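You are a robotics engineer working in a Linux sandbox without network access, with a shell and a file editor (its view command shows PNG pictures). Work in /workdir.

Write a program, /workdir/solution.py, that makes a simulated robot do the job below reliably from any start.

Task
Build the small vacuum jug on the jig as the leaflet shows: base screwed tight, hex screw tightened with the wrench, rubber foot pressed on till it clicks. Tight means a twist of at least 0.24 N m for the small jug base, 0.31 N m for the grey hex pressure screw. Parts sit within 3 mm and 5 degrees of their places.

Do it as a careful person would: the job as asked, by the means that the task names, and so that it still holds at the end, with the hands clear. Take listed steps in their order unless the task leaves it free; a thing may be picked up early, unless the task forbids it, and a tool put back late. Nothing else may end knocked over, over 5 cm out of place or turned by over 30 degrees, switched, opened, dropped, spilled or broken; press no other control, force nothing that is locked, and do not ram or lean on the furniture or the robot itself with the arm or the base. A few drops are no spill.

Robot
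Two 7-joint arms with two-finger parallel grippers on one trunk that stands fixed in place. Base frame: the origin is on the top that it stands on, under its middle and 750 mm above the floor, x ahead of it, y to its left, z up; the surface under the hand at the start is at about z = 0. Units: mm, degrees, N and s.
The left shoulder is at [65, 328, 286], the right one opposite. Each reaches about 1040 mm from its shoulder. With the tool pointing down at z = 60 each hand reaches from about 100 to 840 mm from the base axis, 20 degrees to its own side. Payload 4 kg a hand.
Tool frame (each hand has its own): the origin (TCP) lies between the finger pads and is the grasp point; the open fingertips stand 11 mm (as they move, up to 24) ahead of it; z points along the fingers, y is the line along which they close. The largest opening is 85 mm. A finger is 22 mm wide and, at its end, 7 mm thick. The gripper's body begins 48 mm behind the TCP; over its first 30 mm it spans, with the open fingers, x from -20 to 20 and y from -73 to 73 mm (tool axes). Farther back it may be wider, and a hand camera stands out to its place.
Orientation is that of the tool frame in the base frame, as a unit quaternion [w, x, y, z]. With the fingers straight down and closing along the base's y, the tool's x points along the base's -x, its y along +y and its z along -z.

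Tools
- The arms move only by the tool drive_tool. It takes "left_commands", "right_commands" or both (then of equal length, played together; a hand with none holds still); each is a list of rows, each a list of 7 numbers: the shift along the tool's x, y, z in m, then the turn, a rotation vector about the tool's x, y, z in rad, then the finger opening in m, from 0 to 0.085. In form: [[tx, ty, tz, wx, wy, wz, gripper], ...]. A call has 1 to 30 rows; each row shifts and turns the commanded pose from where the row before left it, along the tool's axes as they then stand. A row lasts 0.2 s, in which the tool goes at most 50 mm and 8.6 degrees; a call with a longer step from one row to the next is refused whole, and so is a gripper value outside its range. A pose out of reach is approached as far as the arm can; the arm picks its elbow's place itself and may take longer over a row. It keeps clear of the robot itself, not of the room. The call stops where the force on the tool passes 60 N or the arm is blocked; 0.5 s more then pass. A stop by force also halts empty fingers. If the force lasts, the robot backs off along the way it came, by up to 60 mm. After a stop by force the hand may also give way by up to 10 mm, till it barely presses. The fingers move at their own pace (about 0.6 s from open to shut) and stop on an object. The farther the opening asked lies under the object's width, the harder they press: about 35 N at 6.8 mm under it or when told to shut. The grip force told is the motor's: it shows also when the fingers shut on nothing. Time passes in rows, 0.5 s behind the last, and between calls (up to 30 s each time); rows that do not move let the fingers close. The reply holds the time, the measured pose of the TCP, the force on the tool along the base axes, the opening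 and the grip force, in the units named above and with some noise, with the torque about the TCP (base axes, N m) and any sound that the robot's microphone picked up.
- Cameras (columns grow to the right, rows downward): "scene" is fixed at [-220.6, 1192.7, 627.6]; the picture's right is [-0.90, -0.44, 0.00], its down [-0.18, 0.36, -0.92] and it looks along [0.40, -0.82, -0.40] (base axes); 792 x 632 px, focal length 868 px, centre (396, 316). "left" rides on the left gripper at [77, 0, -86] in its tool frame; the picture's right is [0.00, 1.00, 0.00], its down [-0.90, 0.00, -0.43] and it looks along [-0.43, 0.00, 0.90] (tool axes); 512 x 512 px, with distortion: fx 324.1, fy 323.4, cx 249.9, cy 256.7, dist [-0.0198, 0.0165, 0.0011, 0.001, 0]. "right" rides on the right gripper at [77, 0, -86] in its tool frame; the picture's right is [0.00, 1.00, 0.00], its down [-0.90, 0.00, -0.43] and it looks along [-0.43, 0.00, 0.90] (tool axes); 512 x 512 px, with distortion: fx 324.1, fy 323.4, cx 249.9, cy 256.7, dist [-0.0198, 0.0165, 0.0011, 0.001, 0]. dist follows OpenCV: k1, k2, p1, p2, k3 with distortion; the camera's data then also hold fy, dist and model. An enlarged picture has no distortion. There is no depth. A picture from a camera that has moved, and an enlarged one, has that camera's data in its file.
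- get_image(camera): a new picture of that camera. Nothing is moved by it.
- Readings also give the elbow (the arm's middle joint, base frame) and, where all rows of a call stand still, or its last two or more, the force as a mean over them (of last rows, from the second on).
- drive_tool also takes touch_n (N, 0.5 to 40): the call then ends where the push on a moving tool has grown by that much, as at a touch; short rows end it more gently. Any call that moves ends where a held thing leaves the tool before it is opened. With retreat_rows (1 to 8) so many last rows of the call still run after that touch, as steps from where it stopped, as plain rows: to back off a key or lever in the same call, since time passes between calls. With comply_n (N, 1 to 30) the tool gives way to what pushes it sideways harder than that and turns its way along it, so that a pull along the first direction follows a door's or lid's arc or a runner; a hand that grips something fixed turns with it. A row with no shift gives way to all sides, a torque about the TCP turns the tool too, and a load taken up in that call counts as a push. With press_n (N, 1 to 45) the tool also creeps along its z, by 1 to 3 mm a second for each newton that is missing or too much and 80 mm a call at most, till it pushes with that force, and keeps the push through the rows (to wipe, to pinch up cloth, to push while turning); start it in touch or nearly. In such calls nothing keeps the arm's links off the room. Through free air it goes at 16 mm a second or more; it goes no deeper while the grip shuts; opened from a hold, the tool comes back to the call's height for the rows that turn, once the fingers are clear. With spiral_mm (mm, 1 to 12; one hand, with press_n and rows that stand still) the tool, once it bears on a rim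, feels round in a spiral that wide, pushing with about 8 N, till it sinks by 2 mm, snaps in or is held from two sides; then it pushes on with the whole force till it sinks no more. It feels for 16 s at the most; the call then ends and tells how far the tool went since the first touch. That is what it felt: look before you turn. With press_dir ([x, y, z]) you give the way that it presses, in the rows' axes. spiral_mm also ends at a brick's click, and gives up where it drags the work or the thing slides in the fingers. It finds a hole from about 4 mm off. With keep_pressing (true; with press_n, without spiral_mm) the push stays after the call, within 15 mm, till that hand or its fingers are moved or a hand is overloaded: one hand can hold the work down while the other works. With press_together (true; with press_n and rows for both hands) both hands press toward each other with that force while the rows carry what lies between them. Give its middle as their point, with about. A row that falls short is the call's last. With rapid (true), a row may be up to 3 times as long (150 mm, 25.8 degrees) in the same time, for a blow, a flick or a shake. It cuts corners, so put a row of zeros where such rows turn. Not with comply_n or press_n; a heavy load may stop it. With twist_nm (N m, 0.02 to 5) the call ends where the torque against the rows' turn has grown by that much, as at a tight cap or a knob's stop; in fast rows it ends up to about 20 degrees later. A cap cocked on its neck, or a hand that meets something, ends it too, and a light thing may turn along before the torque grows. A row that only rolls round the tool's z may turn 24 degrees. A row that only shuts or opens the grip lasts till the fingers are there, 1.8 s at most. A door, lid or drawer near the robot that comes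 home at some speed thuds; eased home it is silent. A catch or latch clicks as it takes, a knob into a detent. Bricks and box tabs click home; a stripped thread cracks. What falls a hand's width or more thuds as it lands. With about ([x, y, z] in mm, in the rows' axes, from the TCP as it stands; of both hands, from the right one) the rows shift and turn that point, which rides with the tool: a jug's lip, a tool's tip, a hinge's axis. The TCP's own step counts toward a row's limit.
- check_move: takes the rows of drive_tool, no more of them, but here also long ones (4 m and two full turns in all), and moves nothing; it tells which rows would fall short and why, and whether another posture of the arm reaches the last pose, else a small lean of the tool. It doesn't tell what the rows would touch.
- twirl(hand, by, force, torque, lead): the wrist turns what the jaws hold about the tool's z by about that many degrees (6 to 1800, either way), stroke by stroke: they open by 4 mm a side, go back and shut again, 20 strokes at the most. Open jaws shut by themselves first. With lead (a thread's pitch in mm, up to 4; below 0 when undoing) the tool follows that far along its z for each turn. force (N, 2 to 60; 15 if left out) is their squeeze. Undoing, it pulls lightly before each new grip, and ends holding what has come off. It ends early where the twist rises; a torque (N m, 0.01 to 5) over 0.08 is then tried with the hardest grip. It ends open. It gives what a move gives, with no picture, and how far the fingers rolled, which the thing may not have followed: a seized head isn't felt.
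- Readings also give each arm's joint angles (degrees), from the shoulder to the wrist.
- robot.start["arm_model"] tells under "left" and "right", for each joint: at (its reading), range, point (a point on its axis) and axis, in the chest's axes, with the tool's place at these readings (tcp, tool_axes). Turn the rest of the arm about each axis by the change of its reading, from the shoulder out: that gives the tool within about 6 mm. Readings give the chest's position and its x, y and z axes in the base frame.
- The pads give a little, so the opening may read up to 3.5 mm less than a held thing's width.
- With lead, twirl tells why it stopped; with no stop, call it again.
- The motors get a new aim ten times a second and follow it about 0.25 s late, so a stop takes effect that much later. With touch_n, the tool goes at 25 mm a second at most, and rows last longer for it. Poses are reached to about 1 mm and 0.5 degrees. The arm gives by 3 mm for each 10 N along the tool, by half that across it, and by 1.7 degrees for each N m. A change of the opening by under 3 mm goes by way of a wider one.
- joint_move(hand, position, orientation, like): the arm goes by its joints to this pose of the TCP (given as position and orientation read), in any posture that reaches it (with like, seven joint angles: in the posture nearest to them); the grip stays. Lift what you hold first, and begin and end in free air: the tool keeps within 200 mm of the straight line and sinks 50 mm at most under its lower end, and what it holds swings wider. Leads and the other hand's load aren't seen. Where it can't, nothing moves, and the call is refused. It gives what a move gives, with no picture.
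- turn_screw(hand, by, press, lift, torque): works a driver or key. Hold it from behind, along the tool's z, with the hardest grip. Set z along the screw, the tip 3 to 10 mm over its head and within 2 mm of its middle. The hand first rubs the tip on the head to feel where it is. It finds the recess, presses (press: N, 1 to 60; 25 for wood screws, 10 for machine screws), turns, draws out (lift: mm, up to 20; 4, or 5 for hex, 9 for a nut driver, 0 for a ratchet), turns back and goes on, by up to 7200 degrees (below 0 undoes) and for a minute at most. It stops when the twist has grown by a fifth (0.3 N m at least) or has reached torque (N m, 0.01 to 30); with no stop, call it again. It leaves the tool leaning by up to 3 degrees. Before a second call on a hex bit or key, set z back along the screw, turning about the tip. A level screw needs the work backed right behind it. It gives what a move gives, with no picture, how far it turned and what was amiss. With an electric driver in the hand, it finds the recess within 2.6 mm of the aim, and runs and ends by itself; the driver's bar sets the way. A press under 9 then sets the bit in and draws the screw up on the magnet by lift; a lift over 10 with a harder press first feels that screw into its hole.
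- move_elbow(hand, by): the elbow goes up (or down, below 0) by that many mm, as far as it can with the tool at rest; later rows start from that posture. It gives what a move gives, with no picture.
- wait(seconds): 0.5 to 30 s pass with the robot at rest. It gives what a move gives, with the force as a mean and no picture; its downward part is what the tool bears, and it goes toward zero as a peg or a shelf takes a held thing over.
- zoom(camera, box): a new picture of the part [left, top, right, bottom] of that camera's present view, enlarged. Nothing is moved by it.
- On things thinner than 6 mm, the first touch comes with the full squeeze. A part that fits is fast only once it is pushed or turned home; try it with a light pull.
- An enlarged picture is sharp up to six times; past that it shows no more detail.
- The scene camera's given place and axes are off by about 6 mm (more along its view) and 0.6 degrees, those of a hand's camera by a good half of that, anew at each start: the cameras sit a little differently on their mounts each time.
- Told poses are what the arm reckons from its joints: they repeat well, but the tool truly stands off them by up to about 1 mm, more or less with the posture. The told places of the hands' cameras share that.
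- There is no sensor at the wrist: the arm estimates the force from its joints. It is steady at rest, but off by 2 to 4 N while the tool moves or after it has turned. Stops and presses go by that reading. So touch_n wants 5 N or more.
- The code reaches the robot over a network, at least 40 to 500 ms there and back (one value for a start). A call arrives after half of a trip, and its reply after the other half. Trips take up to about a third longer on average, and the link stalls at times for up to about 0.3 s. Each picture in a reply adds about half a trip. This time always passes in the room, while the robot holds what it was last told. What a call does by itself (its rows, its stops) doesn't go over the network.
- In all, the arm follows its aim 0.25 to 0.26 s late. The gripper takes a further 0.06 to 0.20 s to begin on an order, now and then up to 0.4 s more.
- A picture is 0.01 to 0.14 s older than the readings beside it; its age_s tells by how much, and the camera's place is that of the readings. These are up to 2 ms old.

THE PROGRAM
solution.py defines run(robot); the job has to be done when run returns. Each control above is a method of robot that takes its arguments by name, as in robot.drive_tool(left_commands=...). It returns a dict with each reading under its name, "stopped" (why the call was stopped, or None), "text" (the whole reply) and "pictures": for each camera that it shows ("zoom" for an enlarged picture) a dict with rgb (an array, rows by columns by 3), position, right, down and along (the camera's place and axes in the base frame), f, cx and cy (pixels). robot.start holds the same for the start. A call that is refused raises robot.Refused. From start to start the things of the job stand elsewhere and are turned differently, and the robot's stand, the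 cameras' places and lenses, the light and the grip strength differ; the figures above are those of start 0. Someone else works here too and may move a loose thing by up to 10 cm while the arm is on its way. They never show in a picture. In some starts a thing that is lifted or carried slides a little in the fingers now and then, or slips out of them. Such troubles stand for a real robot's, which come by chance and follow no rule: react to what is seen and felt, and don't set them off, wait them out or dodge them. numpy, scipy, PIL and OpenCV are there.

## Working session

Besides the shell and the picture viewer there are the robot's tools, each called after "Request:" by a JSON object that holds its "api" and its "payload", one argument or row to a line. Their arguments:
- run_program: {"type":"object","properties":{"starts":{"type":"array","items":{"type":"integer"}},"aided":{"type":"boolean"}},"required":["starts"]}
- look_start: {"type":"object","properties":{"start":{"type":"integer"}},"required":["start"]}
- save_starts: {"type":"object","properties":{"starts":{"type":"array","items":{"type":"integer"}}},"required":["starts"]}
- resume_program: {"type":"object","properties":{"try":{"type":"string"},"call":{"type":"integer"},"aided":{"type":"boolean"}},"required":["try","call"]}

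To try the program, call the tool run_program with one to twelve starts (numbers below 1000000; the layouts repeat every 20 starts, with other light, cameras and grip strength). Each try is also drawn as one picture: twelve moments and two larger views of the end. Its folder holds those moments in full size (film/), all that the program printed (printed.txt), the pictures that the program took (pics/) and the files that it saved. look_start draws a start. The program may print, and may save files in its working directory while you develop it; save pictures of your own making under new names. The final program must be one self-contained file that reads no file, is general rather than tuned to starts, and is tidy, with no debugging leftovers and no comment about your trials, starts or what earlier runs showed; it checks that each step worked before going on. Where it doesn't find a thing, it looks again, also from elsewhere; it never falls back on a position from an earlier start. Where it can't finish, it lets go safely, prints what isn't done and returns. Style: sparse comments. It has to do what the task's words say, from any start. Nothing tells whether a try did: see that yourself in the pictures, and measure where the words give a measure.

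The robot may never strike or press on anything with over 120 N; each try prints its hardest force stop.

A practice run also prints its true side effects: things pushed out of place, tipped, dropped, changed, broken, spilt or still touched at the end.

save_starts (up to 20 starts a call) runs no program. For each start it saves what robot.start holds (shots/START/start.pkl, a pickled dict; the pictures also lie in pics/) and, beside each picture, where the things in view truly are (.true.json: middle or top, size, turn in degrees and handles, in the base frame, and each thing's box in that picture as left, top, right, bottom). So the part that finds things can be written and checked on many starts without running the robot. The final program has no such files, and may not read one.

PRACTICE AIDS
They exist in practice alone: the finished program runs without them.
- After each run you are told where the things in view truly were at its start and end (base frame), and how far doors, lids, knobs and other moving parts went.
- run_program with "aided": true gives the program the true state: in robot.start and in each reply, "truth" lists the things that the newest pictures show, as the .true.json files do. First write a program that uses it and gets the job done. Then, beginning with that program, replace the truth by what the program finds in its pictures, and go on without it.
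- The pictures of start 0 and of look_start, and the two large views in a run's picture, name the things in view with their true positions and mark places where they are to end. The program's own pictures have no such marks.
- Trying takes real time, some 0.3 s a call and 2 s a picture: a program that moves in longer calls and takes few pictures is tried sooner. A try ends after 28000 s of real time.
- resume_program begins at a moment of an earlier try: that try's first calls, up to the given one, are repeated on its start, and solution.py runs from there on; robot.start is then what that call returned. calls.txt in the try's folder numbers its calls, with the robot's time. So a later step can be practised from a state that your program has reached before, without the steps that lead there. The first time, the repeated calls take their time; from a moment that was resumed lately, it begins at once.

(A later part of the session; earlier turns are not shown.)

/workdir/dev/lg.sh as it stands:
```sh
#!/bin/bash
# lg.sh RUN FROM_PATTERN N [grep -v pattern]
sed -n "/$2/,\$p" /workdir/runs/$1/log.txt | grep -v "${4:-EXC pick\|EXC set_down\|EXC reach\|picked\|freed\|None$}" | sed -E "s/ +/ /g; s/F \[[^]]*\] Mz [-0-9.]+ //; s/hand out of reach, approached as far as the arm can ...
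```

```bash
cd /workdir && sed -n 296,340p src/e_job.py; cat src/b_shapes.py; diff <(sed -n '/def free_places/,/def pick/p' src_v5/e_job.py) <(sed -n '/def free_places/,/def pick/p' src/e_job.py); cat dev/t_route.py
```

```text
            pose = self.things[name]
            move, last = self.route(name, targets)
            if move.arm is None:
                self.forget(name)
                raise Trouble(f"the {name} is out of reach")
            tool = pose @ inv(move.grip)
            self.use(move.arm).jaws = WIDE_OPEN
            try:
                self.arm.travel(raised(tool, name, pose, 45), self.skyline, 55)
                if not self.still_there(name):
                    self.doubt(name)
                elif norm(step_between(pose, self.things[name])) < 6:
                    self.take(name, move.grip)
            except Blocked:
                self.blocked.append((self.arm, tool))
                self.doubt(name)
            if self.held and last:
                return move.target
            if self.held:
                self.set_down(move.target)
                if not upright(move.target) or SHAPES[name].marks:
                    self.forget(name)
        raise Trouble(f"the {name} could not be picked up")

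    def doubt(self, name):
        self.doubts[name].append(self.things[name])
        self.lose_track(name)

    def lose_track(self, name):
        if not (self.over_jig(self.things[name]) and self.seen_in_place(name)):
            self.forget(name)

    def take(self, name, grip):
        arm, part, pose = self.arm, PARTS[name], self.things[name]
        tool = pose @ inv(grip)
        width = part.width if upright(pose) else waist(name, pose)[2]
        arm.jaws = min(width + 14, WIDE_OPEN)
        arm.reach(tool, [raised(tool, name, pose, 8)], pace=5, touch_n=7)
        arm.close_on(width)
        self.held, self.grip = name, inv(arm.tool) @ pose
        self.grip[1, 3] = 0
        if not self.over_jig(pose):
            self.sources[name].append(pose)
        arm.rise(arm.tool[2, 3] + 25, pace=7)

# What things look like

@dataclass
class Shape:
    """A thing standing on its origin: convex solids, rims seen from above, and spots with their colours."""
    solids: list
    rims: list
    spots: list
    least: float = 0.0  # score that a sighting needs
    period: int = 0
    under: tuple = ()  # rims seen from below
    marks: tuple = ()  # spots that tell which way it is turned


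HANDLE = np.array([[x, y, z] for x in (-6.5, 6.5) for y, z in
                   ((28, 8), (50, 12), (59, 20), (61, 32), (61, 48), (54.5, 65), (36, 85))])
HANDLE_SPOTS = ("dark", np.array([[0, 46, 70], [0, 56, 50], [0, 59, 30], [0, 52, 10]]))
BESIDE_HANDLE = ("-dark", np.array([[x, y, z] for x in (-15, 15) for y, z in ((52, 62), (57, 50), (58, 35), (55, 20))]))
SPOUT = np.array([[side * x, y, z] for side in (-1, 1) for x, y, z in ((9, -26, 0), (5, -36, 0), (2, -38.5, 0), (3, -28, 22))])
BAR = placed(shift(z=65) @ turn(y=90), lathe(*[(7, z) for z in range(-100, 101, 10)], count=24))
PINS = np.array([[-11.8, 42.3, 0], [11.8, 42.3, 0]])
PLATE_X, PLATE_Y = (-54.5, 54.5), (-59.4, 74.4)

SHAPES = {
    "jig": Shape(
        [lattice(PLATE_X, PLATE_Y, [9.5])],
        [hoop(5, 124)],
        [("pale", lattice((-46, -20, 20, 46), (-51, -15, 20, 66), [10])),
         ("-pale", np.vstack([lattice((-64, 64), (-45, 7, 60), [10]), lattice((-40, 0, 40), (-69, 84), [10])])),
         ("pin", PINS + [0, 0, 24])], 0.05, 360),
    "shell": Shape(
        [lathe((23.2, 0), (28.2, 22), (35.7, 87), (36, 95), (31.5, 106.5)), HANDLE, SPOUT],
        [hoop(31, 106.5)],
        [("dark", np.vstack([hoop(27, 106, 12), disc(22, 30)])), ("black", disc(26, 106)),
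         ("-dark", hoop(55, 70, 16)), HANDLE_SPOTS],
        0.05, 360, marks=(HANDLE_SPOTS, BESIDE_HANDLE)),
    "ring": Shape(
        [lathe((20.4, 0), (21.5, 1), (21.5, 4.8), (20.4, 6))],
        [hoop(12.25, 4.8)],
        [("pale", hoop(17, 6, 12)), ("-pale", disc(6, 6))], 0.1),
    "liner": Shape(
        [lathe((17.5, 14), (26, 32), (28.5, 45), (28.5, 105), (25.5, 116), (21, 121), (11, 125)),
         lathe((16.5, 0), (16.5, 14))],
        [hoop(2, 131.5)],
        [("pale", disc(18, 119)), ("-plain", disc(12, 121)), ("-pale", hoop(40, 105, 16))], 0.06),
    "cushion": Shape(
        [lathe((21.5, -0.5), (21.5, 9.5), (17, 14.5))],
        [hoop(17, 14.5)],
        [("red", disc(15, 14)), ("bench", hoop(32, 7, 16))], 0.08, under=(hoop(21.5, 0), hoop(4.5, 4.5))),
    "base": Shape(
        [lathe((34, 0), (35.7, 4), (35.7, 16), (34.7, 34), (30, 46), (26, 52)),
         lathe((25.5, 52), (25.5, 72), (24.7, 75.7))],
        [hoop(22.7, 75.7), hoop(9.5, 69)],
        [("charcoal", np.vstack([hoop(19, 75, 10), hoop(30, 15, 10)])), ("-dark", hoop(48, 30, 16))], 0.08,
        under=(hoop(35.3, 0), hoop(34, 0))),
    "screw": Shape(
        [lathe((15.4, 11), (15.4, 22), count=6), lathe((8, 0), (9, 2), (9, 11))],
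        [hoop(15.4, 22, 6)],
        [("pale", disc(9, 22)), ("bench", hoop(25, 15, 16))], 0.15, 60, under=(hoop(8, 0),)),
    "wrench": Shape(
        [BAR, lathe((20.3, 0), (21.3, 1), (21.3, 30)), lathe((18.3, 30), (18.3, 61))],
        [hoop(14.6, 61.7)],
        [("pale", lattice(np.linspace(-92, 92, 14), [0], [66])),
         ("-pale", np.vstack([lattice((-80, -45, 45, 80), (-18, 18), [65]), lattice((-112, 112), (-3, 3), [65])]))],
        0.09, 180, under=(hoop(20, 0), hoop(16, 0, 6))),
    "foot": Shape(
        [lathe((28.5, 0.3), (29, 6), (29, 19), (27.2, 21.8))],
        [hoop(27.2, 21.8)],
        [("pale", disc(23, 22)), ("plain", disc(14, 22)), ("bench", hoop(40, 11, 16))], 0.14,
        under=(hoop(28.5, -0.3), hoop(27.2, 0), hoop(23, 9))),
}

# How a fallen part may lie, as its tilt and its spin about its own axis; on its side comes first.
FALLS = {"shell": [(83, -22), (83, 202)], "liner": [(90, 0)], "cushion": [(90, 0), (180, 0)],
         "base": [(102, 0), (180, 0)], "screw": [(90, 90), (61, 90), (180, 90)],
         "wrench": [(95, 90), (150, 90)], "foot": [(90, 0), (180, 0)]}


def toppled(name, tilt, spin):
    """The stance of a thing that has fallen over, with spots within and around its footprint."""
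    shape = SHAPES[name]
    rest = turn(y=tilt) @ turn(z=spin) @ shift(z=-shape.solids[0][:, 2].mean())
    rest[2, 3] -= placed(rest, np.vstack(shape.solids))[:, 2].min()
    solids = [placed(rest, solid) for solid in shape.solids]
    cells = np.random.default_rng(0).permutation(lattice(range(-120, 121, 3), range(-120, 121, 3), [0]))
    depths = np.array([depth_within(solid, cells) for solid in solids])
    cells[:, 2] = np.array([solid[:, 2].mean() for solid in solids])[depths.argmax(0)]
    inner = placed(inv(rest), cells[depths[0] > 0.35 * depths[0].max()][:32])
    outer = placed(inv(rest), cells[abs(depths.max(0) + 9) < 6][:48])
    around = [("bench", outer)]
    if name == "wrench":
        around = [("bench", outer[side * outer[:, 2] > side * 62]) for side in (-1, 1)] + [("-bench", disc(8, 7))]
    colour = "dark" if name == "base" else shape.spots[0][0]
    return rest, [(colour, inner), *around], 360 if sideways(rest) else shape.period


@cache
def stances(name):
    """The ways a thing may rest, each as its pose at the base origin, its spots and its period of turning."""
    shape = SHAPES[name]
    found = [(np.eye(4), shape.spots, shape.period)]
    if name == "ring":
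        found.append((shift(z=34), shape.spots + [("blue", disc(6, 8))], 0))
    return found + [toppled(name, tilt, spin) for tilt, spin in FALLS.get(name, [])]


1,2c1,2
<     def free_places(self, obstacles):
<         """A few roomy places on the bench within easy reach of each arm."""
---
>     def free_places(self, obstacles, rest):
>         """A few roomy places on the bench within easy reach of each arm, each as a stance turned every way."""
6c6,7
<             yield places[(np.minimum(room, 140) - abs(norm(places - arm.shoulder[:2], axis=1) - distance) / 5).argmax()]
---
>             merit = np.minimum(room, 140) - abs(norm(places - arm.shoulder[:2], axis=1) - distance) / 5
>             yield [shift(*places[merit.argmax()]) @ turn(z=yaw) @ rest for yaw in range(0, 360, 30)]
17,19c18,21
<             spots = [shift(*place) @ turn(z=yaw) @ rest for place in self.free_places(obstacles) for yaw in range(0, 360, 30)]
<             handy += [spot @ turn(z=spin) for spot in spots if not period or self.plan(name, spot, targets, obstacles, 23).arm
<                       for spin in (spins if sideways(rest) else [0])]
---
>             for spots in self.free_places(obstacles, rest):
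>                 for group in [[spot] for spot in spots] if period else [spots]:
>                     if self.plan(name, group[0], targets, obstacles, 23).arm:
>                         handy += [spot @ turn(z=spin) for spot in group for spin in (spins if sideways(rest) else [0])]
s=open('/workdir/dev/mock.py').read();exec(s[:s.index('r=R();job=Job(r)')])
job=Job(R());job.survey()
for n,k,xy in eval(sys.argv[5]):
    keep=job.things[n];job.things[n]=shift(*xy)@turn(z=random.uniform(0,360))@stances(n)[k][0];print(n,xy)
    for _ in range(5):
        m,l=job.route(n,{a:job.seats(n,a) for a in job.arms})
        if l or not m.arm:break
        print('     ->',origin(m.target));job.things[n]=m.target
        if sideways(m.target) and n in('cushion','foot','base'):job.things[n]=shift(*origin(m.target)[:2])@turn(z=heading(m.target[:,2]))@stances(n)[1][0]
    job.things[n]=keep
```

```bash
cd /workdir && cat src/d_arm.py
```

```text
# Arms

UPPER_ARM, FOREARM, HAND = 420.8, 314.4, 309.7
WIDE_OPEN = 85
BERTH = 20
CAMERA = shift(77, 0, -86) @ turn(y=-25.5) @ turn(z=90)
ROBOT = np.vstack([lathe((62, 900), (25, 900)) + shoulder * [1, 1, 0] for shoulder in SHOULDERS.values()]
                  + [hoop(52, 45), lattice(range(-115, 70, 10), (-30, 0, 30), [110])]
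                  + [hoop(22, z, 12) + [10 - 0.23 * z, 0, 0] for z in range(150, 800, 50)])


class Trouble(Exception):
    """A step did not work out and may be tried again."""


class Blocked(Trouble):
    """The hand or its fingers did not get where they were sent."""


class Lost(Trouble):
    """The held thing has left the fingers."""


def pointing(yaw, lean=0.0):
    """The tool turned downward; a positive lean lowers its camera's side."""
    return turn(z=yaw) @ turn(y=180 - lean)


def clearance(tool, opening, obstacles):
    """The gap between hand and forearm, taken as spheres, and obstacle points that each stand for a column."""
    tip, half = fingertip(opening), opening / 2
    finger = np.array([[-6, half + 3, tip - 5, 5], [6, half + 3, tip - 5, 5], [0, half + 4, tip - 24, 12],
                       [0, half + 12, tip - 48, 17], [0, 32 + half / 2, -63, 21]])
    body = np.array([[78, 0, -98, 26], [60, 0, -160, 40], [0, 0, -80, 27], [0, 0, -115, 46], [0, 0, -140, 50],
                     [0, 0, -180, 52], [0, 0, -235, 54], [0, 0, -HAND, 65]])
    spheres = np.vstack([finger, finger * [1, -1, 1, 1], body])
    centres = placed(tool, spheres[:, :3])
    apart = centres[:, None] - obstacles
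    forearm = norm(apart[-1, obstacles[:, 2] <= TALLEST] + [0, 0, 125], axis=1).min(initial=1e3) - 160
    apart[..., 2] = np.maximum(apart[..., 2], 0)
    over_bench = centres[-len(body):, 2] - body[:, 3]
    return min((norm(apart, axis=2).min(1, initial=1e3) - spheres[:, 3]).min(), over_bench.min(), forearm)


class Arm:
    def __init__(self, robot, side):
        self.robot, self.side = robot, side
        self.shoulder = SHOULDERS[side]
        self.outward = 1 if side == "left" else -1
        self.neighbours = ROBOT[norm((ROBOT - self.shoulder)[:, :2], axis=1) > 100]
        self.lens = robot.start["pictures"][side]
        self.mount, self.cast = np.zeros(6), np.zeros(3)
        self.clutter = self.fence = np.zeros((0, 3))
        self.jig = None
        self.jaws = WIDE_OPEN
        self.load_width = None
        self.heard = ""
        self.note(robot.start)

    def note(self, reply):
        self.tool = shift(*reply[f"{self.side}_position"])
        self.tool[:3, :3] = Rotation.from_quat(np.roll(reply[f"{self.side}_orientation"], -1)).as_matrix()
        self.opening = reply[f"{self.side}_opening"]
        self.twist = reply[f"{self.side}_moment"][2]
        self.joints = reply[f"{self.side}_joint angles"]
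        self.elbow = reply[f"{self.side}_elbow"]
        self.heard += "".join(line for line in reply["text"].splitlines() if line.startswith("heard"))

    def facing(self, point):
        """The tool's yaw over a point at which the wrist is in the middle of its roll."""
        return heading(point - self.shoulder) + 180

    def span(self, point):
        return norm((point - self.shoulder)[:2])

    def posture(self, tool):
        wrist = placed(tool, [0, 0, -HAND]) - self.shoulder
        bend = np.arccos(np.clip((wrist @ wrist - UPPER_ARM ** 2 - FOREARM ** 2) / (2 * UPPER_ARM * FOREARM), -1, 1))
        rise = np.arctan2(norm(wrist[:2]), wrist[2]) - np.arctan2(np.sin(bend), UPPER_ARM / FOREARM + np.cos(bend))
        rise, bend = np.degrees([rise, bend])
        rest = inv(turn(z=heading(wrist)) @ turn(y=rise + bend)) @ tool @ turn(z=180)
        swivel, pitch, roll = Rotation.from_matrix(rest[:3, :3]).as_euler("ZYZ", degrees=True)
        return [-self.outward * heading(wrist), rise, 0.0, bend, self.outward * swivel, pitch, self.outward * roll]

    def polar(self, tool):
        """The wrist's bearing and distance from the shoulder, and the tool's height, roll and lean."""
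        wrist = placed(tool, [0, 0, -HAND]) - self.shoulder
        roll = wrap(yaw_of(tool) - heading(wrist) - 180)
        return np.array([heading(wrist), norm(wrist[:2]), tool[2, 3], roll, heading(-tool[2, 2::-2])])

    def from_polar(self, bearing, distance, height, roll=0.0, lean=0.0):
        tool = pointing(bearing + 180 + roll, lean)
        x, y, _ = self.shoulder + placed(turn(z=bearing), [distance, 0, 0]) + HAND * tool[:3, 2]
        return shift(x, y, height) @ tool

    def waypoint(self, bearing, distance, height, roll=0.0, lean=0.0, berth=BERTH):
        """Like from_polar, but drawn in toward the shoulder where the robot or the room is in the way."""
        tool = self.from_polar(bearing, distance, height, roll, lean)
        if distance > 160 and clearance(tool, WIDE_OPEN, np.vstack([self.neighbours, self.fence])) < berth:
            return self.waypoint(bearing, distance - 10, height, roll, lean, berth)
        return tool

    def strain(self, tool):
        """How awkward a pose is for the arm; infinite if out of its reach."""
        if tool[2, 2] > -0.3 or abs(tool[2, 1]) > 0.2 or self.span(origin(tool)) > 720:
            return np.inf
        bearing, distance, _, roll, lean = self.polar(tool)
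        _, _, _, bend, swivel, pitch, twirl = self.posture(tool)
        if not (28 < bend < 141 and pitch < 112 and abs(swivel) < 110 and abs(twirl) < 150
                and abs(roll) < 130 and distance > 130 and abs(bearing) < 150 and lean < 63):
            return np.inf
        return ((distance - 380) / 150) ** 2 + (roll / 80) ** 4 + (bearing / 90) ** 4 + abs(lean) / 9 + (lean / 55) ** 4

    def drive(self, path, pace=40.0, spin=8.0, **options):
        """Goes through the poses, by at most pace and spin a row; tells whether something stopped it."""
        rows, at = [], self.tool
        for goal in path:
            step = step_between(at, goal)
            count = int(max(norm(step[:3]) / pace, norm(step[3:]) / spin)) + 1
            for _ in range(count):
                row = step_between(np.eye(4), inv(at) @ nudged(at, step / count))
                rows.append(np.r_[row[:3] / 1000, np.radians(row[3:]), self.jaws / 1000].tolist())
                at = nudged(at, step / count)
        for first in range(0, len(rows), 30):
            reply = self.robot.drive_tool(**{f"{self.side}_commands": rows[first:first + 30]}, **options)
            self.note(reply)
            if self.load_width and self.opening < self.load_width - 6:
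                self.load_width = None
                raise Lost("a part slipped out of the fingers")
            if reply["stopped"]:
                return True
        return False

    def reach(self, goal, path=(), **options):
        """Like drive, but corrects what is left over and insists on arriving."""
        stopped = self.drive([*path, goal], **options)
        if not stopped and norm(step_between(self.tool, goal)) > 1.5:
            self.drive([goal], **options)
        if norm(step_between(self.tool, goal)) > 4:
            raise Blocked(f"the {self.side} hand did not get where it was sent")

    def rise(self, height, **options):
        if self.tool[2, 3] < height - 2:
            self.drive([shift(z=height - self.tool[2, 3]) @ self.tool], **options)

    def arc(self, goal, height, berth):
        """A swing about the shoulder that bulges past the straight line no more than it must."""
        start, end = self.polar(self.tool), self.polar(goal)
        start[2], end[2] = max(start[2], height), max(end[2], height)
        way = abs(end - start)
        count = int(max(np.hypot(way[0] * 9, norm(way[1:3])) / 36, (way[0] + way[3] + way[4]) / 7.5)) + 2
        points, chord = np.linspace(start, end, count)[1:], np.linspace(origin(self.tool), origin(goal), count)[1:]
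        bulge = [self.span(origin(self.from_polar(*point))) - self.span(straight) for point, straight in zip(points, chord)]
        points[:, 1] -= np.maximum(np.minimum(bulge, points[:, 1] - 280), 0)
        return [self.waypoint(*point, berth) for point in points[:-1]] + [self.from_polar(*end)]

    def travel(self, goal, skyline, gap, berth=BERTH):
        """Goes up a gap over the skyline and any clutter on the way, swings about the shoulder and comes down."""
        track = np.array([origin(tool)[:2] for tool in self.arc(goal, skyline + gap, berth)])
        passed = norm(self.clutter[:, None, :2] - track, axis=2).min(1) < 100
        height = self.clutter[passed, 2].max(initial=skyline) + gap
        self.rise(height)
        *path, above = self.arc(goal, height, berth)
        self.reach(above, path)
        if self.elbow[2] < 520:
            with suppress(self.robot.Refused):
                self.note(self.robot.move_elbow(hand=self.side, by=200))
        if goal[2, 3] < height:
            self.reach(goal, touch_n=12)

    def roll_to(self, goal):
        self.drive([self.tool @ turn(z=part * (self.polar(self.tool)[3] - self.polar(goal)[3])) for part in (0.5, 1)],
                   spin=23)

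    def set_jaws(self, opening):
        self.jaws = float(np.clip(opening, 0, WIDE_OPEN))
        self.note(self.robot.drive_tool(**{f"{self.side}_commands": [[0.0] * 6 + [self.jaws / 1000]]}))

    def close_on(self, width):
        self.set_jaws(width - 10)
        if abs(self.opening - width) > 2.5:
            self.set_jaws(width + 16)
            raise Blocked("the fingers did not close on the part")
        self.load_width = width

    def let_go(self):
        self.load_width = None
        self.set_jaws(self.jaws + 22)

    def steady_twist(self):
        readings = []
        for _ in range(3):
            self.note(self.robot.wait(seconds=1.0))
            readings.append(self.twist)
        return np.mean(readings)

    def look(self, point=None, radius=None):
        """The camera's whole view, or the part of it around a point."""
        half, middle = 256, np.array([256, 256])
        if point is not None:
            seen = placed(inv(self.tool @ CAMERA), point)
            half = int(np.clip(self.lens["f"] * radius / seen[2], 60, 256))
            middle = self.lens["f"] * seen[:2] / seen[2] + [self.lens["cx"], self.lens["cy"]]
        middle = np.clip(middle, half, 512 - half).astype(int)
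        reply = self.robot.zoom(camera=self.side, box=np.r_[middle - half, middle + half].tolist())
        return View(reply["pictures"]["zoom"], self.mount, self.cast, self.tool, self.opening)

    def lookout(self, bearing, distance=256, height=390):
        return self.waypoint(self.outward * bearing, distance, height, lean=-10)

    def unfold(self):
        """Brings the arm from any high pose to its parking place, elbow up."""
        bearing, distance, _, roll, lean = self.polar(self.tool)
        self.drive([self.from_polar(bearing, min(distance, 340), 400, roll, lean)])
        goal = self.lookout(30)
        quaternion = np.roll(Rotation.from_matrix(goal[:3, :3]).as_quat(), 1)
        try:
            self.note(self.robot.joint_move(hand=self.side, position=origin(goal).tolist(),
                                            orientation=quaternion.tolist(), like=np.array(self.posture(goal)).tolist()))
        except self.robot.Refused:
            self.travel(goal, 350, 40)

    def park(self):
        if norm(step_between(self.tool, self.lookout(30))) > 10:
            self.travel(self.lookout(30), 250, 40)
            if abs(self.joints[2]) > 25:
                self.unfold()

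    def look_around(self, point, radius):
        """Views of the bench around a point from three sides."""
        bearing, distance = np.clip(heading(point - self.shoulder), -130, 130), np.clip(self.span(point) - 60, 240, 540)
        self.jaws, views = WIDE_OPEN, []
        for side in (-1, 0, 1):
            self.travel(self.waypoint(bearing + side * np.degrees(120 / distance), distance, 330, 30 * side), 250, 50)
            views.append(self.look(point, radius))
        return views

    def sweep(self, bearings=(-72, -38, -4, 30), **stand):
        self.jaws, views = WIDE_OPEN, []
        for bearing in bearings:
            self.travel(self.lookout(bearing, **stand), 250, 50)
            views.append(self.look())
        return views
```

```bash
cd /workdir && grep -n "plan wrench\|SLIP\|slip\|spot wrench" runs/047_start278/log.txt | head -24 | cut -c1-190; cat dev/e_slip.py
```

```text
11:[44 101s] spot wrench inf [ 352.8 -117.3    0.0] y-251.6 t0 ['15t0', '10t0', '7t0', '4t0'] Twre[354, -123, 36] y-72 t0 z0 # 7
20:[53 140s]  EXC drive  Lost('a part slipped out of the fingers') 
21:[53 140s] EXC place_shell  Lost('a part slipped out of the fingers') 
81:[238 621s] EXC drive  Lost('a part slipped out of the fingers') 
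126:[408 954s]   plan wrench 3.4 right pick [ 36.0 361.9  54.4  72.4   0.0] place [ 70.7 498.9 229.9  -0.1   0.0] [224.8 140.8 175.5] y70.6 t0
133:[418 983s] EXC drive  Lost('a part slipped out of the fingers') 
135:[428 996s]   spot wrench 340 [ 408.2 -146.4   23.8] y56.1 t95 ['17t95', '16t95', '8t95', '8t95'] Twre[428, -119, 21] y-34 t95 z-15 # 19
136:[436 1014s]   spot wrench 35 [ 408.7 -147.0   23.8] y56.7 t95 ['16t95', '16t95', '6t95', '5t95'] Twre[428, -119, 21] y-34 t95 z-15 # 20
137:[436 1014s]   plan wrench None
138:[436 1014s]   plan wrench 1.4 right pick [ 30.6 434.4  37.3  26.1   0.0] place [ 53.6 326.8  37.2   6.7  -0.0] [ 247.6 -116.1   23.8] y60.0 t95
143:[459 1085s]   spot wrench 340 [ 252.0 -118.0   23.8] y62.1 t95 ['12t95', '12t95', '12t95', '4t150'] Twre[267, -86, 20] y-30 t95 z-4 # 21
144:[466 1098s]   spot wrench 35 [ 249.2 -115.4   23.8] y60.7 t95 ['14t95', '14t95', '14t95', '4t150'] Twre[267, -86, 20] y-30 t95 z-4 # 22
145:[466 1098s]   plan wrench 112.8 left pick [-38.5 388.0  34.1  99.2  35.0] place [ -41.2  570.5   54.7 -110.5  -60.0] [ 240.0 -180.0    0.0] y-60.0 t0
146:[466 1098s]   plan wrench 0.4 right pick [ 50.3 331.1  37.3  10.4   0.0] place [ 52.0 328.1  37.3   8.2   0.0] [ 247.6 -116.1   23.8] y60.0 t95
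151:[488 1164s]   spot wrench 340 [ 248.6 -114.8   23.8] y61.4 t95 ['13t95', '13t95', '13t95', '4t150'] Twre[266, -84, 20] y-30 t95 z-4 # 23
152:[495 1177s]   spot wrench 35 [ 249.1 -113.7   23.8] y60.7 t95 ['13t95', '13t95', '13t95', '4t150'] Twre[266, -84, 20] y-30 t95 z-4 # 24
153:[495 1177s]   plan wrench 94.9 left pick [-38.4 387.0  34.1  99.0  35.0] place [ -41.4  576.8   54.7 -111.6  -60.0] [ 240.0 -180.0    0.0] y-60.0 t0
154:[495 1177s]   plan wrench 0.5 right pick [ 50.5 332.3  37.3  10.2   0.0] place [ 53.3 327.1  37.2   7.0   0.0] [ 247.6 -116.1   23.8] y60.0 t95
159:[516 1238s]   spot wrench 340 [ 249.8 -117.1   23.8] y62.2 t95 ['12t95', '12t95', '12t95', '4t150'] Twre[267, -87, 20] y-29 t95 z-4 # 25
160:[522 1251s]   spot wrench 35 [ 250.3 -116.2   23.8] y61.2 t95 ['14t95', '14t95', '14t95', '4t150'] Twre[267, -87, 20] y-29 t95 z-4 # 26
161:[522 1251s]   plan wrench 98.5 left pick [-38.6 387.3  34.1  99.8  35.0] place [ -41.4  575.6   54.7 -111.4  -60.0] [ 240.0 -180.0    0.0] y-60.0 t0
162:[522 1251s]   plan wrench 0.5 right pick [ 50.1 331.1  37.3  11.1   0.0] place [ 53.0 327.3  37.2   7.2   0.0] [ 247.6 -116.1   23.8] y60.0 t95
167:[544 1320s]   spot wrench 340 [ 250.7 -116.3   23.8] y62.1 t95 ['12t95', '12t95', '12t95', '4t150'] Twre[268, -86, 20] y-30 t95 z-4 # 27
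168:[550 1331s]   spot wrench 35 [ 250.8 -115.5   23.8] y61.2 t95 ['14t95', '14t95', '13t95', '4t150'] Twre[268, -86, 20] y-30 t95 z-4 # 28

_cr=Job.carry;_SL={}
def _carry(s,pose):
    rng=_SL.setdefault('rng',np.random.default_rng(int(abs(s.arms[0].mount[0])*1e6)%99999))
    if 'todo' not in _SL:_SL['todo']=list(rng.choice(NAMES,COUNT,replace=False))
    if s.held not in _SL['todo']:return _cr(s,pose)
    n=s.held;_SL['todo'].remove(n);arm=s.arm;_G.notes.append('INJ '+n);_log('INJ',n)
    goal=pose@inv(s.grip);hang=max(t[2,3]-body(n,t@s.grip)[:,2].min() for t in (arm.tool,goal));h=s.skyline+25+max(hang,30)
    path=[shift(z=h-arm.tool[2,3])@arm.tool]+arm.arc(goal,h,BERTH);real=arm.robot
    class R:
        def drive_tool(_,**k):
            (key,rows),=k.items();i=int(rng.uniform(2,max(3,.6*len(rows))));rows=rows[:i+3]
            for r in rows[i:]:r[6]=min(arm.load_width+5,85)/1000
            return real.drive_tool(**{key:rows[-27:]+[[0.]*6+[arm.jaws/1000]]*3})
    arm.robot=R()
    try:arm.drive(path[:22])
    finally:arm.robot=real
    return _cr(s,pose)
Job.carry=_carry
_tg=Job.tighten
_run0=_run
def _run(robot):
    _run0(robot);_G.notes=[x for x in _G.notes if not x.startswith(('slide','search','h'))];_G.strokes=[]
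```

```bash
cd /workdir && grep -n "def alike" -A4 src/*.py; grep -n "def upright" -A8 src/*.py; for r in 273 277 279; do echo == $r; dev/lg.sh 047_start$r "INJ shell" 70 "EXC pick\|EXC set_down\|EXC reach\|picked\|freed\|None$\|touch\|spot shell 340" ; done
```

```text
src/a_geo.py:72:def alike(first, second):
src/a_geo.py-73-    return norm(origin(first) - origin(second)) < 25 and abs(tilt_of(first) - tilt_of(second)) < 20
src/a_geo.py-74-
src/a_geo.py-75-
src/a_geo.py-76-def ramp(value, zero, one):
src/a_geo.py:46:def upright(pose):
src/a_geo.py-47-    return tilt_of(pose) < 8
src/a_geo.py-48-
src/a_geo.py-49-
src/a_geo.py-50-def sideways(pose):
src/a_geo.py-51-    return 8 <= tilt_of(pose) < 170
src/a_geo.py-52-
src/a_geo.py-53-
src/a_geo.py-54-def wrap(angle, period=360):
== 273
[51 130s] INJ shell
[52 133s] SLIDE shell [-200 85 183 83] tool [307 146 255]
[52 133s] EXC drive Lost('a part slipped out of the fingers') 
[52 133s] EXC place_shell Lost('a part slipped out of the fingers') 
[66 158s] spot shell 35 [122 345 25] y-13 t83 ['21t83', '21t83', '20t83', '16t83'] Tshe[171, 321, 28] y80 t83 z-31 # 10
[66 158s] plan shell 13 left pick [ -8 335 41 -5 35] place [-47 397 101 -64 -48] [ 240 -180 0] y90 t0
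[72 201s] took shell op 71 [ 3 37 -7 128 8 51 -3] Tshe[171, 322, 53] y80 t84 z-6
[73 203s] SLIDE shell [150 31 163 -1] tool [218 321 261]
[73 203s] ! ['r5: the held thing left the tool'] [218, 321, 261] op 62 Tshe[194, 283, 28] y124 t83 z-31
[73 203s] EXC drive Lost('a part slipped out of the fingers') 
[73 203s] EXC place_shell Lost('a part slipped out of the fingers') 
[88 234s] spot shell 35 [230 325 25] y-142 t83 ['19t83', '19t83', '19t83', '19t83'] Tshe[194, 283, 28] y124 t83 z-31 # 12
[88 234s] plan shell 96 right pick [ 95 489 41 121 35] place [ 52 443 101 59 -48] [240 240 0] y90 t0
[91 276s] ! ['right (row 10: the arm would meet the other arm; short by 29 mm and 3 degrees)'] [167, 241, 192] op 85 
[92 276s] ! ['right (row 1: the arm would meet the other arm; short by 28 mm and 3 degrees)'] [167, 241, 192] op 85 
[93 277s] ! ['right (row 1: the arm would meet the other arm; short by 30 mm and 0 degrees)'] [168, 241, 195] op 85 
[108 312s] spot shell 35 [230 324 25] y-142 t83 ['20t83', '20t83', '20t83', '20t83'] Tshe[194, 283, 28] y124 t83 z-31 # 14
[108 312s] plan shell 97 right pick [ 93 501 41 -56 -30] place [ -0 378 100 -37 53] [ 240 -180 0] y-240 t0
[111 353s] ! ['right (row 5: the arm would meet the other arm; short by 26 mm and 1 degrees)'] [170, 244, 194] op 85 
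[112 354s] ! ['right (row 1: the arm would meet the other arm; short by 28 mm and 1 degrees)'] [171, 244, 194] op 85 
[113 354s] ! ['right (row 1: the arm would meet the other arm; short by 28 mm and 0 degrees)'] [171, 244, 198] op 85 
[129 387s] spot shell 35 [230 324 25] y-142 t83 ['20t83', '20t83', '20t83', '20t83'] Tshe[194, 283, 28] y124 t83 z-31 # 16
[129 387s] plan shell 111 right pick [ 81 602 42 -43 0] place [ 71 563 42 18 0] [240 301 25] y-90 t83
[132 428s] ! ['right (row 5: the arm would meet the other arm; short by 16 mm and 1 degrees)'] [167, 256, 191] op 85 
[133 429s] ! ['right (row 1: the arm would meet the other arm; short by 17 mm and 1 degrees)'] [167, 255, 191] op 85 
[134 430s] ! ['right (row 1: the arm would meet the other arm; short by 23 mm and 0 degrees)'] [167, 255, 201] op 85 
[150 461s] spot shell 35 [230 324 25] y-142 t83 ['19t83', '19t83', '19t83', '19t83'] Tshe[194, 283, 28] y124 t83 z-31 # 18
[150 461s] plan shell 110 right pick [ 93 501 41 -56 -30] place [ 64 417 41 25 -30] [240 301 25] y-90 t83
[153 502s] ! ['right (row 6: the arm would meet the other arm; short by 26 mm and 1 degrees)'] [169, 244, 193] op 85 
[154 503s] ! ['right (row 1: the arm would meet the other arm; short by 28 mm and 1 degrees)'] [169, 244, 193] op 85 
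[155 504s] ! ['right (row 1: the arm would meet the other arm; short by 31 mm and 0 degrees)'] [169, 243, 194] op 85 
[171 534s] spot shell 35 [230 325 25] y-142 t83 ['19t83', '19t83', '19t83', '19t83'] Tshe[194, 283, 28] y124 t83 z-31 # 20
[171 534s] plan shell 113 right pick [ 95 490 41 121 35] place [ 52 443 101 59 -48] [240 240 0] y90 t0
[175 577s] ! ['right (row 10: the arm would meet the other arm; short by 29 mm and 3 degrees)'] [167, 242, 190] op 85 
[176 578s] ! ['right (row 1: the arm would meet the other arm; short by 28 mm and 3 degrees)'] [168, 241, 190] op 85 
[177 578s] ! ['right (row 1: the arm would meet the other arm; short by 33 mm and 0 degrees)'] [168, 241, 190] op 85 
[192 611s] spot shell 35 [230 325 25] y-142 t83 ['20t83', '20t83', '20t83', '20t83'] Tshe[194, 283, 28] y124 t83 z-31 # 22
[192 611s] EXC place_shell Trouble('the shell is out of reach') 
[206 664s] spot shell 35 [230 325 25] y-142 t83 ['19t83', '19t83', '19t83', '19t83'] Tshe[194, 283, 28] y124 t83 z-31 # 24
[206 664s] EXC place_shell Trouble('the shell is out of reach') 
[218 714s] spot shell 35 [230 324 25] y-142 t83 ['19t83', '19t83', '19t83', '19t83'] Tshe[194, 283, 28] y124 t83 z-31 # 26
[218 714s] EXC place_shell Trouble('the shell is out of reach') 
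[232 766s] spot shell 35 [230 324 25] y-142 t83 ['19t83', '19t83', '19t83', '18t83'] Tshe[194, 283, 28] y124 t83 z-31 # 28
[232 766s] EXC place_shell Trouble('the shell is out of reach') 
[245 821s] spot shell 35 [230 324 25] y-142 t83 ['19t83', '19t83', '19t83', '19t83'] Tshe[194, 283, 28] y124 t83 z-31 # 30
[245 821s] EXC place_shell Trouble('the shell is out of reach') 
== 277
[54 140s] INJ shell
[55 143s] SLIDE shell [-24 -15 185 83] tool [130 195 257]
[55 143s] ! ['heard: thud'] [130, 195, 257] op 61 Tshe[131, 237, 28] y-29 t83 z-31
[55 143s] EXC drive Lost('a part slipped out of the fingers') 
[55 143s] EXC place_shell Lost('a part slipped out of the fingers') 
[74 180s] spot shell 35 [116 183 25] y63 t83 ['16t83', '16t83', '16t83', '12t83'] Tshe[131, 237, 28] y-29 t83 z-31 # 10
[74 180s] plan shell 58 right pick [ 86 452 40 -22 -30] place [ 14 494 40 76 -30] [ 540 -141 25] y90 t83
[78 222s] ! ['right (row 5: the arm would meet the other arm; short by 11 mm and 1 degrees)'] [163, 253, 193] op 83 
[79 223s] ! ['right (row 1: the arm would meet the other arm; short by 12 mm and 1 degrees)'] [164, 253, 194] op 83 
[80 224s] ! ['right (row 1: the arm would meet the other arm; short by 27 mm and 0 degrees)'] [163, 253, 200] op 83 
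[96 262s] spot shell 35 [117 183 25] y64 t83 ['16t83', '16t83', '12t83', '12t83'] Tshe[131, 237, 28] y-29 t83 z-31 # 12
[96 262s] plan shell 78 right pick [ 86 452 40 -22 -30] place [ 14 494 40 76 -30] [ 540 -141 25] y90 t83
[99 304s] ! ['right (row 5: the arm would meet the other arm; short by 10 mm and 1 degrees)'] [165, 255, 190] op 83 
[100 304s] ! ['right (row 1: the arm would meet the other arm; short by 12 mm and 1 degrees)'] [165, 255, 190] op 83 
[101 305s] ! ['right (row 1: the arm would meet the other arm; short by 26 mm and 0 degrees)'] [165, 254, 197] op 83 
[119 342s] spot shell 35 [116 183 25] y63 t83 ['16t83', '16t83', '16t83', '12t83'] Tshe[131, 237, 28] y-29 t83 z-31 # 14
[119 342s] plan shell 98 right pick [ 86 452 40 -22 -30] place [ 14 494 40 76 -30] [ 540 -141 25] y90 t83
[123 384s] ! ['right (row 5: the arm would meet the other arm; short by 11 mm and 1 degrees)'] [163, 254, 192] op 83 
[124 385s] ! ['right (row 1: the arm would meet the other arm; short by 11 mm and 1 degrees)'] [163, 253, 192] op 83 
[125 386s] ! ['right (row 1: the arm would meet the other arm; short by 30 mm and 0 degrees)'] [163, 254, 196] op 83 
[144 426s] spot shell 35 [117 184 25] y63 t83 ['16t83', '16t83', '16t83', '11t83'] Tshe[131, 237, 28] y-29 t83 z-31 # 16
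[144 426s] plan shell 112 right pick [ 80 609 42 -16 0] place [ 57 389 42 -27 0] [186 -50 25] y30 t83
[149 471s] ! ['right (row 5: the arm would meet the other arm; short by 19 mm and 1 degrees)'] [174, 259, 195] op 83 
[150 472s] ! ['right (row 1: the arm would meet the other arm; short by 20 mm and 1 degrees)'] [174, 259, 195] op 83 
[151 473s] ! ['right (row 1: the arm would meet the other arm; short by 29 mm and 0 degrees)'] [174, 259, 197] op 83 
[168 506s] spot shell 35 [117 183 25] y64 t83 ['16t83', '16t83', '16t83', '12t83'] Tshe[131, 237, 28] y-29 t83 z-31 # 18
[168 506s] EXC place_shell Trouble('the shell is out of reach') 
[180 557s] spot shell 35 [117 183 25] y63 t83 ['16t83', '16t83', '16t83', '12t83'] Tshe[131, 237, 28] y-29 t83 z-31 # 20
[180 557s] EXC place_shell Trouble('the shell is out of reach') 
[193 609s] spot shell 35 [117 183 25] y64 t83 ['16t83', '16t83', '16t83', '12t83'] Tshe[131, 237, 28] y-29 t83 z-31 # 22
[193 609s] EXC place_shell Trouble('the shell is out of reach') 
[206 664s] spot shell 35 [117 183 25] y64 t83 ['16t83', '16t83', '16t83', '12t83'] Tshe[131, 237, 28] y-29 t83 z-31 # 24
[206 664s] EXC place_shell Trouble('the shell is out of reach') 
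[218 716s] spot shell 35 [116 183 25] y63 t83 ['17t83', '16t83', '16t83', '12t83'] Tshe[131, 237, 28] y-29 t83 z-31 # 26
[218 716s] EXC place_shell Trouble('the shell is out of reach') 
[219 716s] Traceback (most recent call last):
 File "solution.py", line 1495, in run
 try: _run(_Robot(robot))
 ~~~~^^^^^^^^^^^^^^^
 File "solution.py", line 1525, in _run
 _run0(robot);_G.notes=[x for x in _G.notes if not x.startswith(('slide','search','h'))];_G.strokes=[]
 ~~~~~^^^^^^^
 File "solution.py", line 1378, in run
 Job(robot).build()
 ~~~~~~~~~~~~~~~~^^
 File "solution.py", line 1374, in build
 self.arm.park()
 ~~~~~~~~~~~~~^^
 File "solution.py", line 723, in park
 self.travel(self.lookout(30), 250, 40)
 ~~~~~~~~~~~^^^^^^^^^^^^^^^^^^^^^^^^^^^
 File "solution.py", line 662, in travel
 self.reach(above, path)
 ~~~~~~~~~~^^^^^^^^^^^^^
 File "solution.py", line 1435, in g
 try: r=f(s,*a,**k)
 ~^^^^^^^^^^
 File "solution.py", line 634, in reach
 stopped = self.drive([*path, goal], **options)
 File "solution.py", line 1435, in g
 try: r=f(s,*a,**k)
 ~^^^^^^^^^^
 File "solution.py", line 623, in drive
 reply = self.robot.drive_tool(**{f"{self.side}_commands": rows[first:first + 30]}, **options)
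 File "solution.py", line 1416, in f
 if _tm.process_time()-_G.t0>700: raise RuntimeError('cpu')
 ^^^^^^^^^^^^^^^^^^^^^^^^^
RuntimeError: cpu

== 279
[50 131s] INJ shell
[51 135s] SLIDE shell [ 142 -172 152 180] tool [328 140 255]
[51 135s] ! ['heard: thud'] [328, 140, 255] op 62 Tshe[343, 350, 59] y-112 t180 z6
[51 135s] EXC drive Lost('a part slipped out of the fingers') 
[51 135s] EXC place_shell Lost('a part slipped out of the fingers') 
[66 162s] spot shell 35 None ['4t83', '3t83', '3t83', '3t83'] Tshe[343, 350, 59] y-112 t180 z6 # 10
[73 185s] spot shell 35 None ['4t83', '4t83', '4t83', '3t83'] Tshe[343, 350, 59] y-112 t180 z6 # 11
[80 209s] spot shell 35 None ['4t83', '2t83', '2t83', '2t83'] Tshe[343, 350, 59] y-112 t180 z6 # 12
[120 299s] spot shell inf [382 402 25] y-123 t83 ['5t83', '5t83', '4t83', '4t83'] Tshe[343, 350, 59] y-112 t180 z6 # 13
[127 329s] spot shell 35 None ['4t83', '4t83', '4t83', '4t83'] Tshe[343, 350, 59] y-112 t180 z6 # 14
[135 357s] spot shell 35 None ['2t83', '2t83', '2t83', '2t83'] Tshe[343, 350, 59] y-112 t180 z6 # 15
[141 381s] spot shell 35 None ['3t83', '2t83', '2t83', '2t83'] Tshe[343, 350, 59] y-112 t180 z6 # 16
[175 449s] spot shell inf [387 400 25] y-129 t83 ['6t83', '5t83', '5t83', '5t83'] Tshe[343, 350, 59] y-112 t180 z6 # 17
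[183 494s] spot shell 35 None ['4t83', '4t83', '3t83', '3t83'] Tshe[343, 350, 59] y-112 t180 z6 # 18
[183 494s] EXC search ('shell',) Trouble('the shell is nowhere to be seen') 
[183 494s] EXC place_shell Trouble('the shell is nowhere to be seen') 
[196 531s] spot shell 35 [325 263 25] y83 t83 ['5t83', '3t83', '3t83', '3t83'] Tshe[343, 350, 59] y-112 t180 z6 # 20
[196 531s] plan shell 14 left pick [ 34 365 41 48 35] place [-32 491 101 100 -48] [560 280 0] y-90 t0
[200 570s] EXC take ('shell',) Blocked('the left hand did not get where it was sent') 
[214 602s] spot shell 35 None ['2t83', '2t83', '2t83', '2t83'] Tshe[343, 349, 59] y-112 t180 z6 # 22
[220 617s] spot shell 35 None ['3t83', '3t83', '3t83', '3t83'] Tshe[343, 349, 59] y-112 t180 z6 # 23
[226 634s] spot shell 35 None ['3t83', '3t83', '3t83', '3t83'] Tshe[343, 349, 59] y-112 t180 z6 # 24
[260 702s] spot shell inf [382 402 25] y-123 t83 ['5t83', '4t83', '4t83', '4t83'] Tshe[343, 349, 59] y-112 t180 z6 # 25
[269 726s] spot shell 35 None ['2t83', '2t83', '2t83', '2t83'] Tshe[343, 349, 59] y-112 t180 z6 # 26
[276 740s] spot shell 35 None ['2t83', '2t83', '2t83', '2t83'] Tshe[343, 349, 59] y-112 t180 z6 # 27
[284 761s] spot shell 35 [325 263 25] y82 t83 ['5t83', '5t83', '4t83', '3t83'] Tshe[343, 349, 59] y-112 t180 z6 # 28
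[284 761s] plan shell 34 left pick [ 34 365 41 48 35] place [-32 491 101 100 -48] [560 280 0] y-90 t0
[284 761s] plan shell 2 left pick [ 6 279 42 76 0] place [ 29 365 42 30 0] [329 426 25] y60 t83
[302 826s] spot shell 35 None ['2t83', '2t83', '2t83', '2t83'] Tshe[343, 349, 59] y-112 t180 z6 # 30
[310 846s] spot shell 35 [325 263 25] y83 t83 ['5t83', '4t83', '3t83', '3t83'] Tshe[343, 349, 59] y-112 t180 z6 # 31
[310 846s] plan shell 34 left pick [ 34 365 41 48 35] place [-32 491 101 100 -48] [560 280 0] y-90 t0
[310 846s] plan shell 2 left pick [ 6 279 42 76 0] place [ 29 365 42 30 0] [329 426 25] y60 t83
[329 912s] spot shell 35 None ['2t83', '2t83', '2t83', '2t83'] Tshe[343, 349, 59] y-112 t180 z6 # 33
[338 934s] spot shell 35 [325 262 25] y82 t83 ['5t83', '4t83', '4t83', '3t83'] Tshe[343, 349, 59] y-112 t180 z6 # 34
[338 934s] plan shell 34 left pick [ 34 365 41 48 35] place [-32 491 101 100 -48] [560 280 0] y-90 t0
[338 934s] plan shell 2 left pick [ 6 279 42 76 0] place [ 29 365 42 30 0] [329 426 25] y60 t83
[357 1003s] spot shell 35 None ['2t83', '2t83', '2t83', '2t83'] Tshe[343, 349, 59] y-112 t180 z6 # 36
[363 1016s] spot shell 35 [326 262 25] y83 t83 ['5t83', '4t83', '3t83', '3t83'] Tshe[343, 349, 59] y-112 t180 z6 # 37
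[363 1016s] plan shell 34 left pick [ 34 364 41 48 35] place [-32 491 101 100 -48] [560 280 0] y-90 t0
[363 1016s] plan shell 2 left pick [ 6 279 42 77 0] place [ 29 365 42 30 0] [329 426 25] y60 t83
[381 1085s] spot shell 35 None ['2t83', '2t83', '2t83', '2t83'] Tshe[343, 349, 59] y-112 t180 z6 # 39
[387 1099s] spot shell 35 [326 263 25] y83 t83 ['5t83', '4t83', '4t83', '3t83'] Tshe[343, 349, 59] y-112 t180 z6 # 40
[387 1099s] plan shell 34 left pick [ 35 364 41 48 35] place [-32 491 101 100 -48] [560 280 0] y-90 t0
[387 1099s] plan shell 2 left pick [ 6 279 42 77 0] place [ 29 365 42 30 0] [329 426 25] y60 t83
[404 1164s] spot shell 35 None ['2t83', '2t83', '2t83', '2t83'] Tshe[343, 349, 59] y-112 t180 z6 # 42
[410 1177s] spot shell 35 [326 262 25] y83 t83 ['5t83', '5t83', '4t83', '3t83'] Tshe[343, 349, 59] y-112 t180 z6 # 43
[410 1177s] plan shell 34 left pick [ 34 364 41 48 35] place [-32 491 101 100 -48] [560 280 0] y-90 t0
[410 1177s] plan shell 2 left pick [ 6 279 42 77 0] place [ 29 365 42 30 0] [329 426 25] y60 t83
[428 1243s] spot shell 35 None ['2t83', '2t83', '2t83', '2t83'] Tshe[343, 349, 59] y-112 t180 z6 # 45
[436 1263s] spot shell 35 None ['4t83', '3t83', '3t83', '3t83'] Tshe[343, 349, 59] y-112 t180 z6 # 46
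[443 1283s] spot shell 35 None ['2t83', '2t83', '2t83', '2t83'] Tshe[343, 349, 59] y-112 t180 z6 # 47
[465 1331s] ! ['left (row 1: joint 1 at its end ; short by 6 mm and 2 degrees)'] [223, 675, 382] op 84 
[482 1362s] spot shell inf [381 403 25] y-121 t83 ['5t83', '4t83', '4t83', '4t83'] Tshe[343, 349, 59] y-112 t180 z6 # 48
[490 1381s] spot shell 35 None ['4t83', '4t83', '4t83', '4t83'] Tshe[343, 349, 59] y-112 t180 z6 # 49
[498 1401s] spot shell 35 None ['3t83', '2t83', '2t83', '2t83'] Tshe[343, 349, 59] y-112 t180 z6 # 50
[505 1416s] spot shell 35 None ['2t83', '2t83', '2t83', '2t83'] Tshe[343, 349, 59] y-112 t180 z6 # 51
[539 1480s] spot shell inf [378 403 25] y-122 t83 ['5t83', '5t83', '5t83', '4t83'] Tshe[343, 349, 59] y-112 t180 z6 # 52
[539 1480s] EXC search ('shell',) Trouble('the shell is nowhere to be seen') 
[539 1480s] EXC place_shell Trouble('the shell is nowhere to be seen') 
[553 1543s] spot shell 35 None ['2t83', '2t83', '2t83', '2t83'] Tshe[343, 349, 59] y-112 t180 z6 # 54
[559 1555s] spot shell 35 None ['3t83', '3t83', '3t83', '3t83'] Tshe[343, 349, 59] y-112 t180 z6 # 55
[567 1579s] spot shell 35 None ['2t83', '2t83', '2t83', '2t83'] Tshe[343, 349, 59] y-112 t180 z6 # 56
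[568 1579s] Traceback (most recent call last):
 File "solution.py", line 1495, in run
 try: _run(_Robot(robot))
 ~~~~^^^^^^^^^^^^^^^
 File "solution.py", line 1525, in _run
 _run0(robot);_G.notes=[x for x in _G.notes if not x.startswith(('slide','search','h'))];_G.strokes=[]
 ~~~~~^^^^^^^
 File "solution.py", line 1378, in run
```

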